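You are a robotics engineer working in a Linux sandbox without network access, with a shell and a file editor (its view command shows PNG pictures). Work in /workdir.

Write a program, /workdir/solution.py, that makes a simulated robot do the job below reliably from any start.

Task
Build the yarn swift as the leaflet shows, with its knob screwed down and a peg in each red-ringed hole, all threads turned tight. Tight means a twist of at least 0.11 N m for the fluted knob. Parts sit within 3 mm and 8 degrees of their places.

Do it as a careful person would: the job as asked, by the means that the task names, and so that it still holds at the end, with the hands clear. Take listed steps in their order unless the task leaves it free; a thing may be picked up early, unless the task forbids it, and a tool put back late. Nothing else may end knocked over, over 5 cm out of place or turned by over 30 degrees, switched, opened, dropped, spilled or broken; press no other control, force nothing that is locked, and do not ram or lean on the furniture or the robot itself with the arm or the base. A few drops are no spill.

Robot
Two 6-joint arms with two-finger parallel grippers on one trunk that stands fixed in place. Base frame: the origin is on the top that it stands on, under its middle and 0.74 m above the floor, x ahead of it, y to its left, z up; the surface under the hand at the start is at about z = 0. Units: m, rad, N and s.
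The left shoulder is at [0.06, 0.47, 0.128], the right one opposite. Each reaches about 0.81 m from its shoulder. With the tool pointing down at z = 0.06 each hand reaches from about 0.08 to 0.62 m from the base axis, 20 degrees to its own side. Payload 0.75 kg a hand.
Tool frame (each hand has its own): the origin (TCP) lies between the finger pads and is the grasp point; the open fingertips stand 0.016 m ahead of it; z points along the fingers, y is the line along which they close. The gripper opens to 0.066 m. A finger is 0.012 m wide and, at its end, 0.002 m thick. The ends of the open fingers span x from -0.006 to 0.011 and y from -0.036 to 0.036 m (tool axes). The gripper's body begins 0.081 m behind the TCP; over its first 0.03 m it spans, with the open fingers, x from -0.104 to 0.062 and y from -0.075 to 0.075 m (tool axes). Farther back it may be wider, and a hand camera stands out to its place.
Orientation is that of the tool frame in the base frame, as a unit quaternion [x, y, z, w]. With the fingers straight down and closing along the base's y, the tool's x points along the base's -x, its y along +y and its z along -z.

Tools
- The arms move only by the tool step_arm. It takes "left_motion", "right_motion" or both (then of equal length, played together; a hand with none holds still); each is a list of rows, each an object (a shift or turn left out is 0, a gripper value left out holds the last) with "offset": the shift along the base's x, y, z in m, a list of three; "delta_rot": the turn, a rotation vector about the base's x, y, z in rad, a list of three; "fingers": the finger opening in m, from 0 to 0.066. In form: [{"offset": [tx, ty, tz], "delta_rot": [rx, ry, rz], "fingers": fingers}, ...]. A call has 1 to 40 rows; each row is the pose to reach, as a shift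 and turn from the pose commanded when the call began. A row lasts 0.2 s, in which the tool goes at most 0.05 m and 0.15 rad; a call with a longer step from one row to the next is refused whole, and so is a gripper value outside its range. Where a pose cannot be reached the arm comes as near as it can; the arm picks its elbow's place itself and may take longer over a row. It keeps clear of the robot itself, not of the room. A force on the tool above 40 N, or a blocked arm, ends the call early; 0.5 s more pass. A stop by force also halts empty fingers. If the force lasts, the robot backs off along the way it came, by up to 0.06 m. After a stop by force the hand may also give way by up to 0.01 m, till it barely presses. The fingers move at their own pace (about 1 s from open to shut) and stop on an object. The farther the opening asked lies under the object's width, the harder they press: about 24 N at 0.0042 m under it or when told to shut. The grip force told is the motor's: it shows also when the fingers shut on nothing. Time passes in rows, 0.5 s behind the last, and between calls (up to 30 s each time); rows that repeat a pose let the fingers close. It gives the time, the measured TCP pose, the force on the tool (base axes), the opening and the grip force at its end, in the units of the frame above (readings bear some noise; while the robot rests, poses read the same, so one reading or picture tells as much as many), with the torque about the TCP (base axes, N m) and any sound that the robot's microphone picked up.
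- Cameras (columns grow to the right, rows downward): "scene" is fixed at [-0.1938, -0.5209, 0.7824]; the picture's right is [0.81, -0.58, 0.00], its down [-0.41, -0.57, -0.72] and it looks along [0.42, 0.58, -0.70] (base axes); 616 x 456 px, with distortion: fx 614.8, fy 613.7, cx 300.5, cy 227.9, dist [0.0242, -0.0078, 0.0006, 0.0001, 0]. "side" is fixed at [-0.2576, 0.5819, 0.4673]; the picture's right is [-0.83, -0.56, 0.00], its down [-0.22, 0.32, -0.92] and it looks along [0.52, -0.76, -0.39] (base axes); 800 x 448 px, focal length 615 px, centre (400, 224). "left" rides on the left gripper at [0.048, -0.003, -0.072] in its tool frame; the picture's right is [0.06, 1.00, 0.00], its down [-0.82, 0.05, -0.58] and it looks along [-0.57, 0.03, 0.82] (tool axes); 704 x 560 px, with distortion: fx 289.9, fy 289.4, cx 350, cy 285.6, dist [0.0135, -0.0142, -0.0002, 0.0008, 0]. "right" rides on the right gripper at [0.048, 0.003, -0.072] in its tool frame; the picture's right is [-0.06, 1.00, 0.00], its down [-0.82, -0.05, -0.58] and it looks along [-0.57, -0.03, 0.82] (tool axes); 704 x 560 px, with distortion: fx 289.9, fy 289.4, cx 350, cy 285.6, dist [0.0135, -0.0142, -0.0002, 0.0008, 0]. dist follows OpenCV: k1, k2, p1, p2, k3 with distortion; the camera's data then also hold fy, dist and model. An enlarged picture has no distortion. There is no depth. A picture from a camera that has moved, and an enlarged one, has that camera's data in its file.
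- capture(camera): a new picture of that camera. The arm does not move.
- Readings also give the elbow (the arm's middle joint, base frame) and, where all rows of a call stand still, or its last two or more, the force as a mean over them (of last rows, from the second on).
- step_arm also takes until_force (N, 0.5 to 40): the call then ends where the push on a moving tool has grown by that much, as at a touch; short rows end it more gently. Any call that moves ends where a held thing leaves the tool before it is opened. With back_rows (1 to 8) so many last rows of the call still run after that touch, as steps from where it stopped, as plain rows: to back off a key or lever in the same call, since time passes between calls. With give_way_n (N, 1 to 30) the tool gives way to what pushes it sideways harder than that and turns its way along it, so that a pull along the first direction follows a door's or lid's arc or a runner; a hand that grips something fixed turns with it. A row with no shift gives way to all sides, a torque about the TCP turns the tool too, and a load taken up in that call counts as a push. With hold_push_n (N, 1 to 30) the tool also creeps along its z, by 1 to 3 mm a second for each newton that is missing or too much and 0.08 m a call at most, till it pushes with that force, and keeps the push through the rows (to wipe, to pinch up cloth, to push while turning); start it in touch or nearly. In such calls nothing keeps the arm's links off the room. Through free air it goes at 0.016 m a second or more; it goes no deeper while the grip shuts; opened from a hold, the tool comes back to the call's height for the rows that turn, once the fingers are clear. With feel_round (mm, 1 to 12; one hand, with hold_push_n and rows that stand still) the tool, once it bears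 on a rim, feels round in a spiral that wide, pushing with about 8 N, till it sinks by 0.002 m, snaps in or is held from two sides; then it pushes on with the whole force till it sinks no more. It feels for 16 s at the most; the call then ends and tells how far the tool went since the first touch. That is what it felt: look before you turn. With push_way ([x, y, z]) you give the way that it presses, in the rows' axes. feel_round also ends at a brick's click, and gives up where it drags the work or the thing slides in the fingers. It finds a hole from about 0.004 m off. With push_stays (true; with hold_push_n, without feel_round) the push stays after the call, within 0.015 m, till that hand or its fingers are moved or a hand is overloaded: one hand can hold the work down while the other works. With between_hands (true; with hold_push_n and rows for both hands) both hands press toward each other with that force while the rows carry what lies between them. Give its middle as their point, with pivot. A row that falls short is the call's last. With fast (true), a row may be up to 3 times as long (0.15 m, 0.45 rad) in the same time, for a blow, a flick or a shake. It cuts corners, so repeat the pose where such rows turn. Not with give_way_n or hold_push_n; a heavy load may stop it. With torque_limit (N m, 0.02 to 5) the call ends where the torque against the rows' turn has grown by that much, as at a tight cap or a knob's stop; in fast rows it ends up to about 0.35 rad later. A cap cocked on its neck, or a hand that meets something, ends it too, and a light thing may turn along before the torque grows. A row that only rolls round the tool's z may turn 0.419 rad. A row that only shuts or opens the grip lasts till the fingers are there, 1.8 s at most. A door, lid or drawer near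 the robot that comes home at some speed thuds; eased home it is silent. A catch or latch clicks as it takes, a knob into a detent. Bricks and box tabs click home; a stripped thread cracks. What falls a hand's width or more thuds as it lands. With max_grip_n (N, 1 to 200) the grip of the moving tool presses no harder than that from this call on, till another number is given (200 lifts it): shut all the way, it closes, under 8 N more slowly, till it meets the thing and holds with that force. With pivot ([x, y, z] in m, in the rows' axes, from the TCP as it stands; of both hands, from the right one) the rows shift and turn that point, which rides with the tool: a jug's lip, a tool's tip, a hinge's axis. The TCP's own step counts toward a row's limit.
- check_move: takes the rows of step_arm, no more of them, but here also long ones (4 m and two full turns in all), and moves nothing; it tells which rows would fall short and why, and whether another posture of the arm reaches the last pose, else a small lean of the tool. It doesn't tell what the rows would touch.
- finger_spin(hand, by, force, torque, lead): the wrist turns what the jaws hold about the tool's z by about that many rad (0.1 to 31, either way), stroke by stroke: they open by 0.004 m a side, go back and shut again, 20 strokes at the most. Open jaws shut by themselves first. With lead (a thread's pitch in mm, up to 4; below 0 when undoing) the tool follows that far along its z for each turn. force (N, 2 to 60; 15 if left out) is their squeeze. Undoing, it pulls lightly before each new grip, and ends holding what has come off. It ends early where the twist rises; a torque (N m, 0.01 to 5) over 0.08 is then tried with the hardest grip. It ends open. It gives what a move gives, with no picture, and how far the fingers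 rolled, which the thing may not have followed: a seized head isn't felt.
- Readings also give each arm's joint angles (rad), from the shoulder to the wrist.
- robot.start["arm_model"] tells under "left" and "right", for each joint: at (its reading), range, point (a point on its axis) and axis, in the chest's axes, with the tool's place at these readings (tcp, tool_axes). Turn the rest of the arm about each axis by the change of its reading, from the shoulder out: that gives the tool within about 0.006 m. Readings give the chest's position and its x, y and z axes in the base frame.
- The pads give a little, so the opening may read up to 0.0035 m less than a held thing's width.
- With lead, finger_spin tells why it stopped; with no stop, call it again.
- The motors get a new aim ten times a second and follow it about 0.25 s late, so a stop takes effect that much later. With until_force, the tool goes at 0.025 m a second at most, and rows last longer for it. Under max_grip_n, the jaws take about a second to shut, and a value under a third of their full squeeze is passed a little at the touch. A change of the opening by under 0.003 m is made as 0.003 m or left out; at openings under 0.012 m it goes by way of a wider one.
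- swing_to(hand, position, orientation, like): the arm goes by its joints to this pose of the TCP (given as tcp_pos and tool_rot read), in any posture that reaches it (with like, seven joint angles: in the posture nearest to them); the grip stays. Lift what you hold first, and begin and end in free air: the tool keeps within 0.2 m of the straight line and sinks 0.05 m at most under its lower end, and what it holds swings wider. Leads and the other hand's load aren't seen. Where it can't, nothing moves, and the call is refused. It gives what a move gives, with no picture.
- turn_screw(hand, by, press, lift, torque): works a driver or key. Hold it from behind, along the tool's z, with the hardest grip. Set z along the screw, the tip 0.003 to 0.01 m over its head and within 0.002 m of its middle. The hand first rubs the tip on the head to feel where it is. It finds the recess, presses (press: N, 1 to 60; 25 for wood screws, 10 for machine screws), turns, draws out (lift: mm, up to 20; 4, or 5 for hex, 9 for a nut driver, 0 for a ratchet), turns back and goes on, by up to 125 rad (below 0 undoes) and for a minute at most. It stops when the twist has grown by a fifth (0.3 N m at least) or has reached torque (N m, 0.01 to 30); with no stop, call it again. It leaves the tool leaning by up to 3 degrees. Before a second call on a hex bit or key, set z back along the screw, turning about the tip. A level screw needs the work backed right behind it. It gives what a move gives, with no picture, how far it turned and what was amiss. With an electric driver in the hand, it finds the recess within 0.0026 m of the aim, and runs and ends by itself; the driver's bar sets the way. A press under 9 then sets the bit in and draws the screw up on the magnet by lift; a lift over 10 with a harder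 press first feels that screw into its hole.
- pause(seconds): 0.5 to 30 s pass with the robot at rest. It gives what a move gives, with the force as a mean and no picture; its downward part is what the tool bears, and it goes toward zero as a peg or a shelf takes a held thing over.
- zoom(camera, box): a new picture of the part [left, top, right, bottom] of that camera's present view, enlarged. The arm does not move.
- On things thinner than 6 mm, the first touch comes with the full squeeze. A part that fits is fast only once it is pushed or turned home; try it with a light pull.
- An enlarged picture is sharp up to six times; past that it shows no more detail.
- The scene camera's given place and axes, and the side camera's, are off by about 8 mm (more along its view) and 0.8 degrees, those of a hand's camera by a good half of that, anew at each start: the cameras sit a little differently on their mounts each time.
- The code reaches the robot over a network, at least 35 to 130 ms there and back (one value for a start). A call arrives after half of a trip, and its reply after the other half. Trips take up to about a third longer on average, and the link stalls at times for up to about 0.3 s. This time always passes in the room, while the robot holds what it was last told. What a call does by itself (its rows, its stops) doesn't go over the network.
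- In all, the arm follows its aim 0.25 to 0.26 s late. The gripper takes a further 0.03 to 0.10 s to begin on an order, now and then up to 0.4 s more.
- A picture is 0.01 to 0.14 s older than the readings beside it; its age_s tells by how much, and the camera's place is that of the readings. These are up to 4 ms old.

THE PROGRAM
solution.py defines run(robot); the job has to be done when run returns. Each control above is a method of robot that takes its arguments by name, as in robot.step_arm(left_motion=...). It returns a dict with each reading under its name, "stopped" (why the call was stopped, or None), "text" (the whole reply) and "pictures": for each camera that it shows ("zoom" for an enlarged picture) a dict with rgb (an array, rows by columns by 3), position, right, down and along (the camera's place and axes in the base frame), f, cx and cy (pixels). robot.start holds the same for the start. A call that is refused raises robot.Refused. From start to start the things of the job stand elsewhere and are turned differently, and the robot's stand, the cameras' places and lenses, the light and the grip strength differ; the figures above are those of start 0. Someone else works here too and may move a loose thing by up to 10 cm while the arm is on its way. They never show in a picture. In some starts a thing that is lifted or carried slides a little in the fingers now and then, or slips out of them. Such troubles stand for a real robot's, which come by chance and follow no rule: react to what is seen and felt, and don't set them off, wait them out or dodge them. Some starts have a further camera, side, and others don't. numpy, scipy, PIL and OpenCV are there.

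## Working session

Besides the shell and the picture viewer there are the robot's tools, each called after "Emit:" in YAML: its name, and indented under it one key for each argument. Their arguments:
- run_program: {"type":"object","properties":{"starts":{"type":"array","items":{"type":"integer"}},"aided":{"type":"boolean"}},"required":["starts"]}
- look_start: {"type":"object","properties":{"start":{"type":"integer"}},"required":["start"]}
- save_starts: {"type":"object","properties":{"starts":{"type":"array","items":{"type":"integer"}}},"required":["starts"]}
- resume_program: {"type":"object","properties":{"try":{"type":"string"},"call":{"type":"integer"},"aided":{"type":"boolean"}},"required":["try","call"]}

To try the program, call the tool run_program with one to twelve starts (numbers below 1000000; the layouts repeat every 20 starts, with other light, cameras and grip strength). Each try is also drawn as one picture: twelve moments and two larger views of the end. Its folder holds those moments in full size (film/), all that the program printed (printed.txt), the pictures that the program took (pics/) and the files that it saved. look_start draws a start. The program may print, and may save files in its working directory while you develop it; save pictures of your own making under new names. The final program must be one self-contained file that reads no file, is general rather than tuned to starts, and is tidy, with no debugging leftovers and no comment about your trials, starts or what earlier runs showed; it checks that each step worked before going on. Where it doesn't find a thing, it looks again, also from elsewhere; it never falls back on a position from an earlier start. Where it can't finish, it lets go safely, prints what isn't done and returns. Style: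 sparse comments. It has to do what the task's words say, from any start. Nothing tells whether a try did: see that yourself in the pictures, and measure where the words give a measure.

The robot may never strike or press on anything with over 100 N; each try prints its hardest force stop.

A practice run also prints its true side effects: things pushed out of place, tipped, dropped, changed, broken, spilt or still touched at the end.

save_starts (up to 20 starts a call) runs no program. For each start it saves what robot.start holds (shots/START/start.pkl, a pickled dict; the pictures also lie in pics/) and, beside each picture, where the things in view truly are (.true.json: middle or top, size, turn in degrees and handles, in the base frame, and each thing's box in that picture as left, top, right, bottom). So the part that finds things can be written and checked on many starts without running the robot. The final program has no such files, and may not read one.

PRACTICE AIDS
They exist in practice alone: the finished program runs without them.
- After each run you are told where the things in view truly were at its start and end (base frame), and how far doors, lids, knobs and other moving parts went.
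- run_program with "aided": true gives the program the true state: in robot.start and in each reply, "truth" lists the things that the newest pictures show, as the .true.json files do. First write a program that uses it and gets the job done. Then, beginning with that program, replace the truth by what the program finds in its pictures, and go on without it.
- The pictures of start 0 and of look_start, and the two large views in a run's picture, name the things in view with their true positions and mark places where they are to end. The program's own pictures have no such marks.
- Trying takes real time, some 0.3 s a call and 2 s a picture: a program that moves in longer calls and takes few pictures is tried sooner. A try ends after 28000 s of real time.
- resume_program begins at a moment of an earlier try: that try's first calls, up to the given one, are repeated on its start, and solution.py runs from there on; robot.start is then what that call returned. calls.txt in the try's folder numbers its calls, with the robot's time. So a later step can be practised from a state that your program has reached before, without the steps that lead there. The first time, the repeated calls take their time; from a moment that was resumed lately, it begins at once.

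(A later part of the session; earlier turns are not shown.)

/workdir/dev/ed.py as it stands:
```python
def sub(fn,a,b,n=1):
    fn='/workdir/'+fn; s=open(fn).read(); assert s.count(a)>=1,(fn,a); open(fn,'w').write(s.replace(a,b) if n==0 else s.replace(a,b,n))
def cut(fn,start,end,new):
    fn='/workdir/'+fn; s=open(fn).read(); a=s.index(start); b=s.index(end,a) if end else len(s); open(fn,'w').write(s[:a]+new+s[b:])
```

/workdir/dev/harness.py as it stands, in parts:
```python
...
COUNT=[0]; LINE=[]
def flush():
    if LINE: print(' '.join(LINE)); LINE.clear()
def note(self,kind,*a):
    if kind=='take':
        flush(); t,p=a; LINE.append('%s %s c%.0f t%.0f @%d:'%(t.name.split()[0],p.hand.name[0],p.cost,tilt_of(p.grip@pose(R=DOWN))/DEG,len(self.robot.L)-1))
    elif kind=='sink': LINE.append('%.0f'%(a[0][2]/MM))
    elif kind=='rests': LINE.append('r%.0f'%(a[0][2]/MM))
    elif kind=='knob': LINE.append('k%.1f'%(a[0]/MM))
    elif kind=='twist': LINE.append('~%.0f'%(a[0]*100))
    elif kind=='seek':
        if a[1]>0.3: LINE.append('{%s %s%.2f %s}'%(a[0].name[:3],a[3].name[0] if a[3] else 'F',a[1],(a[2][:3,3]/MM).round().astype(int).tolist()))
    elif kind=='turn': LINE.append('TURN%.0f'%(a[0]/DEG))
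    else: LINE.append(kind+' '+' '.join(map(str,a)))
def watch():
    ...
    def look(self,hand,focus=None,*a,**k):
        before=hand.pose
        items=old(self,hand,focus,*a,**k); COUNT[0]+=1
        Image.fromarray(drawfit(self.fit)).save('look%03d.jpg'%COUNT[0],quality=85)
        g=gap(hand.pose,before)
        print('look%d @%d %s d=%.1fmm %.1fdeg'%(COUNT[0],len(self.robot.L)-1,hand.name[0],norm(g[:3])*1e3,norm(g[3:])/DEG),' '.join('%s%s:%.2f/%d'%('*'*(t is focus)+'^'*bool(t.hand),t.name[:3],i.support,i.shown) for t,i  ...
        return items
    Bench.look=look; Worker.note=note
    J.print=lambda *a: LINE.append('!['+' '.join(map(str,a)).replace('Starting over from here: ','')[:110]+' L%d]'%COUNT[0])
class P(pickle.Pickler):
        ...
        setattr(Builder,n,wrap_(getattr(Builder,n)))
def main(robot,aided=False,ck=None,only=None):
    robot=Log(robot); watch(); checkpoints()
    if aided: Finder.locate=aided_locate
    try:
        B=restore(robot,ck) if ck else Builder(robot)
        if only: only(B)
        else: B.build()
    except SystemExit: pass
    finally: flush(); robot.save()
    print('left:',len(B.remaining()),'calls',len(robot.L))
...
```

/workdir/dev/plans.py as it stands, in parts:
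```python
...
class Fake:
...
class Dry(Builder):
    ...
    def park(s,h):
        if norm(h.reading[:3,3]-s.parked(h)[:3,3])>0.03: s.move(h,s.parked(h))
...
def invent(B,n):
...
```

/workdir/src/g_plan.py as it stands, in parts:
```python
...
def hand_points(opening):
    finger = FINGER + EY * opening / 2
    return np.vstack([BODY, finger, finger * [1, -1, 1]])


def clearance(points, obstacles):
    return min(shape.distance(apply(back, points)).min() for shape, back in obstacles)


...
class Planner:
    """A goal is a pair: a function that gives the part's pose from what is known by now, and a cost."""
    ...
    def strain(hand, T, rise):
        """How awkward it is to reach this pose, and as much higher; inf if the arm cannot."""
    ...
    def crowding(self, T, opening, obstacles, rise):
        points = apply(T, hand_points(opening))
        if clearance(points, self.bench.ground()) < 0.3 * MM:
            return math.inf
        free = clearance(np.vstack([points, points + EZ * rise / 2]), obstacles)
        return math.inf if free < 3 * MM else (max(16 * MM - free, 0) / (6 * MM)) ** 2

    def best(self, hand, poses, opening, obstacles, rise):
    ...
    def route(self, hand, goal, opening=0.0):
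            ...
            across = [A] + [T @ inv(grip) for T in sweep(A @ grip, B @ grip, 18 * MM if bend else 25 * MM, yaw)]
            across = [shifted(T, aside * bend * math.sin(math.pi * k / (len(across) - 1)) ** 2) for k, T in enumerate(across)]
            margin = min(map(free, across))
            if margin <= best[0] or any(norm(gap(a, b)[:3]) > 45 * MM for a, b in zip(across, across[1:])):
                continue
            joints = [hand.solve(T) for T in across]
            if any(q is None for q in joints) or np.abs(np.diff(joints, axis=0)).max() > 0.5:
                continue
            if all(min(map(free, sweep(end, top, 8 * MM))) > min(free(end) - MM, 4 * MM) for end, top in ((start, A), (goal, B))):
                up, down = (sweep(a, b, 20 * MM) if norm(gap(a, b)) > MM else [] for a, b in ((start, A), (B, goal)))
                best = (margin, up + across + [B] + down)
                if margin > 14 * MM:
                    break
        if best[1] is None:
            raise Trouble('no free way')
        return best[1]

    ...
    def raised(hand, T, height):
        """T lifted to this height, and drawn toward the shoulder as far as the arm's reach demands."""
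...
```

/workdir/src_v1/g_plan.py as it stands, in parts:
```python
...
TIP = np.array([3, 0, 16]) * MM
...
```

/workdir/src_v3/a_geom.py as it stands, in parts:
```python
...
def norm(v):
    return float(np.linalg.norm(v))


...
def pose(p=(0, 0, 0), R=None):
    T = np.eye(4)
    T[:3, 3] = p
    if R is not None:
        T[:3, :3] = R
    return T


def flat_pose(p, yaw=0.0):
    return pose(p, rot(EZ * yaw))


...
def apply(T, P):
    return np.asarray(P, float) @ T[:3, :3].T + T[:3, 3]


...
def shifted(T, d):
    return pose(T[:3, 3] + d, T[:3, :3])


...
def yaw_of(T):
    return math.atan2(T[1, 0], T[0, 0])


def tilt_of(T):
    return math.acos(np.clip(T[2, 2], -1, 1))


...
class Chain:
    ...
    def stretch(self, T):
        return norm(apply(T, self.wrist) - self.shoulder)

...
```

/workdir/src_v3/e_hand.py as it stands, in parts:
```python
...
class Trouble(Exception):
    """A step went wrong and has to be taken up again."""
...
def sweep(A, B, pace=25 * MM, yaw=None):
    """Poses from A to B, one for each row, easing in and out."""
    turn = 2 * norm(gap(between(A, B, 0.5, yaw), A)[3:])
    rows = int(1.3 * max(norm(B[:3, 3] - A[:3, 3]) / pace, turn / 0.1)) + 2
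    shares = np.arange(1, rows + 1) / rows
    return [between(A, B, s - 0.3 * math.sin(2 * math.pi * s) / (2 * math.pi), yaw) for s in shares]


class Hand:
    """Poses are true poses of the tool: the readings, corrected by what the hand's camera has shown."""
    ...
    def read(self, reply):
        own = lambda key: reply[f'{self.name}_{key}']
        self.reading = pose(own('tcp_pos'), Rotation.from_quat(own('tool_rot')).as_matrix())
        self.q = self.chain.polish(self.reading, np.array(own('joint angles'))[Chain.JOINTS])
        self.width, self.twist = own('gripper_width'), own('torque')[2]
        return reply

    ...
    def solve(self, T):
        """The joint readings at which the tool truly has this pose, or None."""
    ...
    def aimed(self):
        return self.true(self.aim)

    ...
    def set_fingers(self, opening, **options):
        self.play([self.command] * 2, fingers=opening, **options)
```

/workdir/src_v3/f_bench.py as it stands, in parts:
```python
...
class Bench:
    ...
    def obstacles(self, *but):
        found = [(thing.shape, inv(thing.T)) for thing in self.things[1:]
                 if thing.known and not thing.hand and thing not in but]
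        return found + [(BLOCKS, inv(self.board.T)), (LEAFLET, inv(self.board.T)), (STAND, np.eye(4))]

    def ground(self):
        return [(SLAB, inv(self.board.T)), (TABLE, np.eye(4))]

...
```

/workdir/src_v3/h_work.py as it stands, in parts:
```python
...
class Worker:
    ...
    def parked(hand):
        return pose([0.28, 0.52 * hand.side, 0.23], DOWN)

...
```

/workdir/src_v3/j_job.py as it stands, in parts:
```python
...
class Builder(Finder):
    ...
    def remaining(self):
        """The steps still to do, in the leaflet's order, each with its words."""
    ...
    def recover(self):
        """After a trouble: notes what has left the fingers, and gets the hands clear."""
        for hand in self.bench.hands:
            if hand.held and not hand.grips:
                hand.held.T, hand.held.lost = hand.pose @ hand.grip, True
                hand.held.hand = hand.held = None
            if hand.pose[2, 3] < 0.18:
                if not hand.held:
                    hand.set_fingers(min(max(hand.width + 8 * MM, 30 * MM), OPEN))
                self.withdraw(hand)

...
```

```bash
cd /workdir/dev && cat > t13.py <<'EOF'
from plans import *
import traceback
n=int(sys.argv[1]); B=Dry(Fake(n%20)); b=B.bench; invent(B,n)
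for h in b.hands: h.reading=B.parked(h); h.q=h.aim=h.solve(h.reading)
old=Planner.route
def route(s,h,goal,opening=0.):
    try: return old(s,h,goal,opening)
    except Trouble:
        flush(); print('route',h.name,h.held and h.held.name,h.aimed[:3,3]*1e3,'->',goal[:3,3]*1e3,'tilt',tilt_of(h.aimed@pose(R=DOWN))/DEG,tilt_of(goal@pose(R=DOWN))/DEG,h.aim/DEG,h.solve(goal)/DEG, h.chain.stretch(goal))
        print([(t.name[:3],(t.T[:3,3]*1e3).round()) for t in b.things]); 
        pts=hand_points(max(h.width,opening))
        if h.held: pts=np.vstack([pts,apply(h.grip,HULLS[h.held.shape])])
        obs=b.obstacles()+b.ground()
        for T in (h.aimed,goal): print([round(1e3*clearance(apply(s.raised(h,T,z),pts),obs)) for z in np.arange(T[2,3],.27,.015)])
        traceback.print_stack(limit=6); raise
Planner.route=route
try:
    while B.remaining(): B.remaining()[0][0]()
    for h in b.hands: B.park(h)
except Trouble as e: print(e)
EOF
export OMP_NUM_THREADS=1 OPENBLAS_NUM_THREADS=1; (python t13.py 107 > /tmp/a.txt 2>&1; python t13.py 128 >> /tmp/a.txt 2>&1) & python t13.py 116 2>&1 | grep -v '^    '; wait; grep -v '^    ' /tmp/a.txt
```

```text
  File "/workdir/src/j_job.py", line 53, in fetch
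  File "/workdir/src/h_work.py", line 171, in put_down
  File "/workdir/src/h_work.py", line 111, in carry
  File "/workdir/src/h_work.py", line 22, in travel
  File "/workdir/dev/plans.py", line 10, in move
  File "/workdir/dev/t13.py", line 15, in route
boa[270,80] bas[260,80] bro[135,74,93] pal[389,5,80] was[369,146] kno[269,-130] | was l c4 t0 | bro l c2 t0 | pal l c1 t10 | kno r c5 t0
route right knob [ 271.5 -130.6   55. ] -> [277.7 -51.9  58. ] tilt 0.0 0.0 [ 58.1  15.6 103.6   0.   60.9  70.3] [62.5 27.6 83.6 -0.  68.9 -0.3] 0.4891110930731175
[('boa', array([270.,  80.,   0.])), ('bas', array([260.,  80.,   9.])), ('bro', array([260.,  80.,  51.])), ('pal', array([260.,  80.,  51.])), ('was', array([260.,  80.,  43.])), ('kno', array([ 269., -130.,   34.])), ('peg', array([204., 307.,  11.])), ('peg', array([294., 312.,  11.])), ('peg', array([ 226., -152.,   11.])), ('peg', array([ 316., -148.,   11.]))]
[5, 3, 10, 13, 12, 15, 19, 29, 43, 54, 69, 84, 99, 114, 129]
[28, 30, 31, 39, 38, 46, 50, 53, 52, 67, 77, 92, 107, 122, 137]
no free way
  File "/workdir/src/j_job.py", line 122, in fit_knob
  File "/workdir/src/j_job.py", line 60, in fetch
  File "/workdir/src/h_work.py", line 111, in carry
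  File "/workdir/src/h_work.py", line 22, in travel
  File "/workdir/dev/plans.py", line 10, in move
  File "/workdir/dev/t13.py", line 15, in route
boa[325,16] bas[315,16] bro[159,150,107] pal[440,16,90] was[227,67] kno[267,-176] | was l c7 t0 | bro l c2 t0 | pal l c2 t10 | kno r c10 t0
route right knob [ 266.8 -175.9   55. ] -> [314.6  16.4 112. ] tilt 0.0 1.2074182697257333e-06 [ 54.9   9.  113.3   0.   57.7 159.8] [62.4 43.4 45.4 -0.  91.3  2.3] 0.5790806091963194
[('boa', array([325.,  16.,   0.])), ('bas', array([315.,  16.,   9.])), ('bro', array([315.,  16.,  51.])), ('pal', array([315.,  16.,  51.])), ('was', array([315.,  16.,  43.])), ('kno', array([ 267., -176.,   34.])), ('peg', array([270., 246.,  11.])), ('peg', array([360., 246.,  11.])), ('peg', array([ 270., -214.,   11.])), ('peg', array([ 360., -214.,   11.]))]
[4, 2, 8, 11, 12, 9, 14, 28, 39, 54, 69, 84, 99, 114, 129]
[12, 27, 42, 57, 72, 87, 102, 117, 115, 121, 136]
no free way
  File "/workdir/src/j_job.py", line 104, in fit_brown
  File "/workdir/src/j_job.py", line 60, in fetch
  File "/workdir/src/h_work.py", line 111, in carry
  File "/workdir/src/h_work.py", line 22, in travel
  File "/workdir/dev/plans.py", line 10, in move
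  File "/workdir/dev/t13.py", line 15, in route
boa[326,16] bas[328,91] bro[475,322,6] pal[216,332,-82] was[451,223] kno[296,-166] | was l c4 t0 | bro l c3 t10
route left brown bar [449.5 319.3  45.1] -> [328.4 117.4 111.1] tilt 9.999999999998987 9.99999999999928 [ 23.5  14.8 107.7  -6.5  49.1  33.7] [ 49.8  14.4  94.3   7.1  63.9 -42.9] 0.4534823109944274
[('boa', array([326.,  16.,   0.])), ('bas', array([328.,  91.,   9.])), ('bro', array([475., 322.,  25.])), ('pal', array([216., 332.,   7.])), ('was', array([328.,  91.,  43.])), ('kno', array([ 296., -166.,    9.])), ('peg', array([272., 246.,  11.])), ('peg', array([362., 245.,  11.])), ('peg', array([ 269., -214.,   11.])), ('peg', array([ 359., -215.,   11.]))]
[9, 10, 10, 12, 12, 13, 15, 15, 16, 17, 18, 19, 19, 21, 22]
[12, 7, 12, 26, 36, 51, 66, 81, 96, 111, 126]
no free way
```

```bash
cd /workdir/dev && cat >> t13.py <<'EOF'
EOF
python - <<'EOF'
s=open('/workdir/dev/t13.py').read()
s=s.replace("        traceback.print_stack(limit=6); raise","""        A,Bb=(s.raised(h,T,.22) for T in (h.aimed,goal)); g=h.grip
        for yaw in (None,):
            ac=[T@inv(g) for T in sweep(A@g,Bb@g,.025,yaw)]
            print([round(1e3*clearance(apply(T,pts),obs)) for T in ac],[h.solve(T) is not None for T in ac],[round(yaw_of(T@g)/DEG) for T in ac])
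        raise""")
open('/workdir/dev/t13.py','w').write(s)
EOF
python t13.py 128 | tail -3
```

```text
[12, 7, 12, 26, 36, 51, 66, 81, 96, 111, 126]
[7, -8, -17, -13, -8, -1, 7, 17, 28, 41, 56, 72, 85, 85, 85, 85, 85, 85, 85, 85, 85, 85, 85] [True, True, True, True, True, True, True, True, True, True, True, True, True, True, True, True, True, True, True, True, True, True, True] [3, 0, -3, -6, -10, -14, -19, -23, -28, -34, -39, -45, -50, -55, -60, -65, -69, -74, -77, -81, -84, -87, -90]
no free way
```

```bash
cd /workdir && python - <<'EOF'
import sys; sys.path.insert(0,'/workdir/dev')
from ed import *
sub('src/g_plan.py',"> min(free(end) - MM, 4 * MM) for end","> min(free(end) - 3 * MM, MM) for end")
EOF
cd dev && cat > t14.py <<'EOF'
from plans import *
for n,name in ((100,'washer'),(127,'washer'),(120,'knob')):
    B=Dry(Fake(n%20)); b=B.bench; invent(B,n); th=getattr(b,name); obs=b.obstacles(th); out=[]
    depth={WASHER:1.,KNOB:5.}[th.shape]*MM; pad=min(th.height-depth,.02)/2
    for tilt in (0,10,20,30,40,45,-10,-20,-30,-40):
        R = rot(-EY * tilt * DEG) @ DOWN; tip = depth + 5 * MM * abs(math.sin(tilt * DEG))
        grip=pose(np.array([(depth + pad - tip) * math.tan(tilt * DEG) * 0.7, 0, tip])-R@TIP,R)
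        for op in (18,10):
          best=(-99,)
          for k in range(48):
            T=th.T@flat_pose((0,0,0),k*7.5*DEG)@grip
            if all(B.planner.strain(h,T,.05)==math.inf for h in b.hands): continue
            pts=apply(T,hand_points(th.width+op*MM))
            best=max(best,(round(1e3*clearance(np.vstack([pts+EZ*z for z in (0,.0125,.025,.05)]),obs)),round(yaw_of(T)/DEG)))
          out.append((tilt,op,*best))
    print(n,out)
EOF
python t14.py
```

```text
100 [(0, 18, 2, 29), (0, 10, 1, 29), (10, 18, -1, 171), (10, 10, -1, 171), (20, 18, -1, 179), (20, 10, -1, 179), (30, 18, 0, 179), (30, 10, 0, 179), (40, 18, 0, 14), (40, 10, 2, -91), (45, 18, -1, 179), (45, 10, 2, 89), (-10, 18, -2, 179), (-10, 10, -2, 179), (-20, 18, -1, 179), (-20, 10, -1, 179), (-30, 18, -1, 179), (-30, 10, 0, 89), (-40, 18, -1, -1), (-40, 10, 2, -84)]
127 [(0, 18, 1, 156), (0, 10, 1, 156), (10, 18, 2, 156), (10, 10, 2, 156), (20, 18, -1, 14), (20, 10, -1, 14), (30, 18, -1, 21), (30, 10, -1, 21), (40, 18, 0, 21), (40, 10, 0, 21), (45, 18, 1, 6), (45, 10, 1, -1), (-10, 18, -1, 179), (-10, 10, -1, 179), (-20, 18, -1, 14), (-20, 10, -1, 14), (-30, 18, -1, 14), (-30, 10, -1, 14), (-40, 18, -1, 14), (-40, 10, -1, 14)]
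120 [(0, 18, 2, 156), (0, 10, 2, 156), (10, 18, 1, -31), (10, 10, 1, -31), (20, 18, -1, 171), (20, 10, -1, 171), (30, 18, -1, 171), (30, 10, -1, 171), (40, 18, -1, 171), (40, 10, 0, 89), (45, 18, 1, 156), (45, 10, 0, 171), (-10, 18, 2, 156), (-10, 10, 2, 156), (-20, 18, -1, 171), (-20, 10, -1, 171), (-30, 18, 0, -9), (-30, 10, 0, -9), (-40, 18, 1, 44), (-40, 10, 0, -91)]
```

```bash
cd /workdir && python - <<'EOF'
import sys; sys.path.insert(0,'/workdir/dev')
from ed import *
sub('src/g_plan.py',"        return math.inf if free < 3 * MM else (max(16 * MM - free, 0) / (6 * MM)) ** 2\n",
"        return math.inf if free < -0.5 * MM else (max(16 * MM - free, 0) / (6 * MM)) ** 2 + 20 * max(4 - free / MM, 0)\n")
sub('src/j_job.py','''        for hand in self.bench.hands:
            if hand.held and not hand.grips:
''','''        reply = self.robot.pause(seconds=1.0)
        for hand in self.bench.hands:
            hand.read(reply)
            if hand.held and not hand.grips:
''')
sub('dev/harness.py',"        before=hand.pose\n","        before=hand.pose; g0=hand.grip if hand.held else None\n")
sub('dev/harness.py',"        g=gap(hand.pose,before)\n","""        g=gap(hand.pose,before)
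        if g0 is not None and hand.held:
            s=gap(hand.grip,g0)
            if norm(s[:3])>2.5*MM or norm(s[3:5])>4*DEG: LINE.append('<slid %s %s L%d>'%((s[:3]/MM).round().astype(int).tolist(),(s[3:]/DEG).round().astype(int).tolist(),COUNT[0]))
""")
sub('dev/harness.py',"def main(robot,aided=False,ck=None,only=None):","""def drop(name,share,nth=0):
    old=Hand.follow; seen=[]
    def follow(h,poses,**o):
        if h.held and h.held.name.startswith(name) and len(poses)>9 and norm(gap(poses[0],poses[-1])[:2])>0.04:
            seen.append(1)
            if len(seen)==nth+1:
                old(h,poses[:max(1,int(len(poses)*share))],**o); LINE.append('DROP z%.0f'%((h.pose@h.grip)[2,3]/MM))
                h.set_fingers(h.width+8*MM); h.set_fingers(0.); raise Trouble('slipped')
        old(h,poses,**o)
    Hand.follow=follow
def mislead(name,d):
    old=Worker.take; seen=[]
    def take(s,t,plan):
        if t.name.startswith(name) and not seen:
            seen.append(1); t.T=shifted(t.T,d); plan=plan._replace(start=shifted(plan.start,d)); LINE.append('MISLED')
        old(s,t,plan)
    Worker.take=take
def main(robot,aided=False,ck=None,only=None):""")
sub('dev/harness.py',"if a[1]>0.3: LINE","if a[1]>0.3 and (len(self.robot.L)>20 or a[1]<0.6): LINE")
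EOF
cat > solution.py <<'EOF'
import sys; sys.path[:0]=['/workdir/src','/workdir/dev']
from harness import *
def run(robot): main(robot)
EOF
cd dev; export OMP_NUM_THREADS=1 OPENBLAS_NUM_THREADS=1; (python plans.py 100 107 116 >/tmp/a.txt &  python plans.py 127 120; wait; cat /tmp/a.txt) | sed 's/| peg [lr] c[0-5] t[0-9]* //g'
```

```text
127 boa[257,-26] bas[247,-26] bro[117,159,81] pal[372,-29,89] was[262,206] kno[301,-176] | was l c30 t10 | bro l c3 t10 | pal l c1 t10 | kno r c3 t0 y-105 (97s)
120 boa[348,-51] bas[338,-51] bro[218,-131,89] pal[475,-260,87] was[462,17] kno[327,-273] | was l c5 t20 | bro r c2 t0 | pal r c2 t0 | kno r c58 t10 | kno r c3 t0 y75 (54s)
100 boa[346,35] bas[351,88] bro[211,38,89] pal[461,33,89] was[342,265] kno[403,-109] | was l c48 t0 | bro l c5 t0 | pal l c4 t10 | kno r c0 t0 | kno l c3 t0 TURN-15 y-120 (102s)
107 boa[325,16] bas[315,16] bro[159,150,107] pal[440,16,90] was[227,67] kno[267,-176] | was l c7 t0 | bro l c2 t0 | pal l c2 t10 TURN15 | kno r c9 t0 y-75 (25s)
116 boa[270,80] bas[260,80] bro[135,74,93] pal[389,5,80] was[369,146] kno[269,-130] | was l c4 t0 | bro l c2 t0 | pal l c1 t10 | kno r c5 t0 | kno l c5 t0 y-120 (28s)
```

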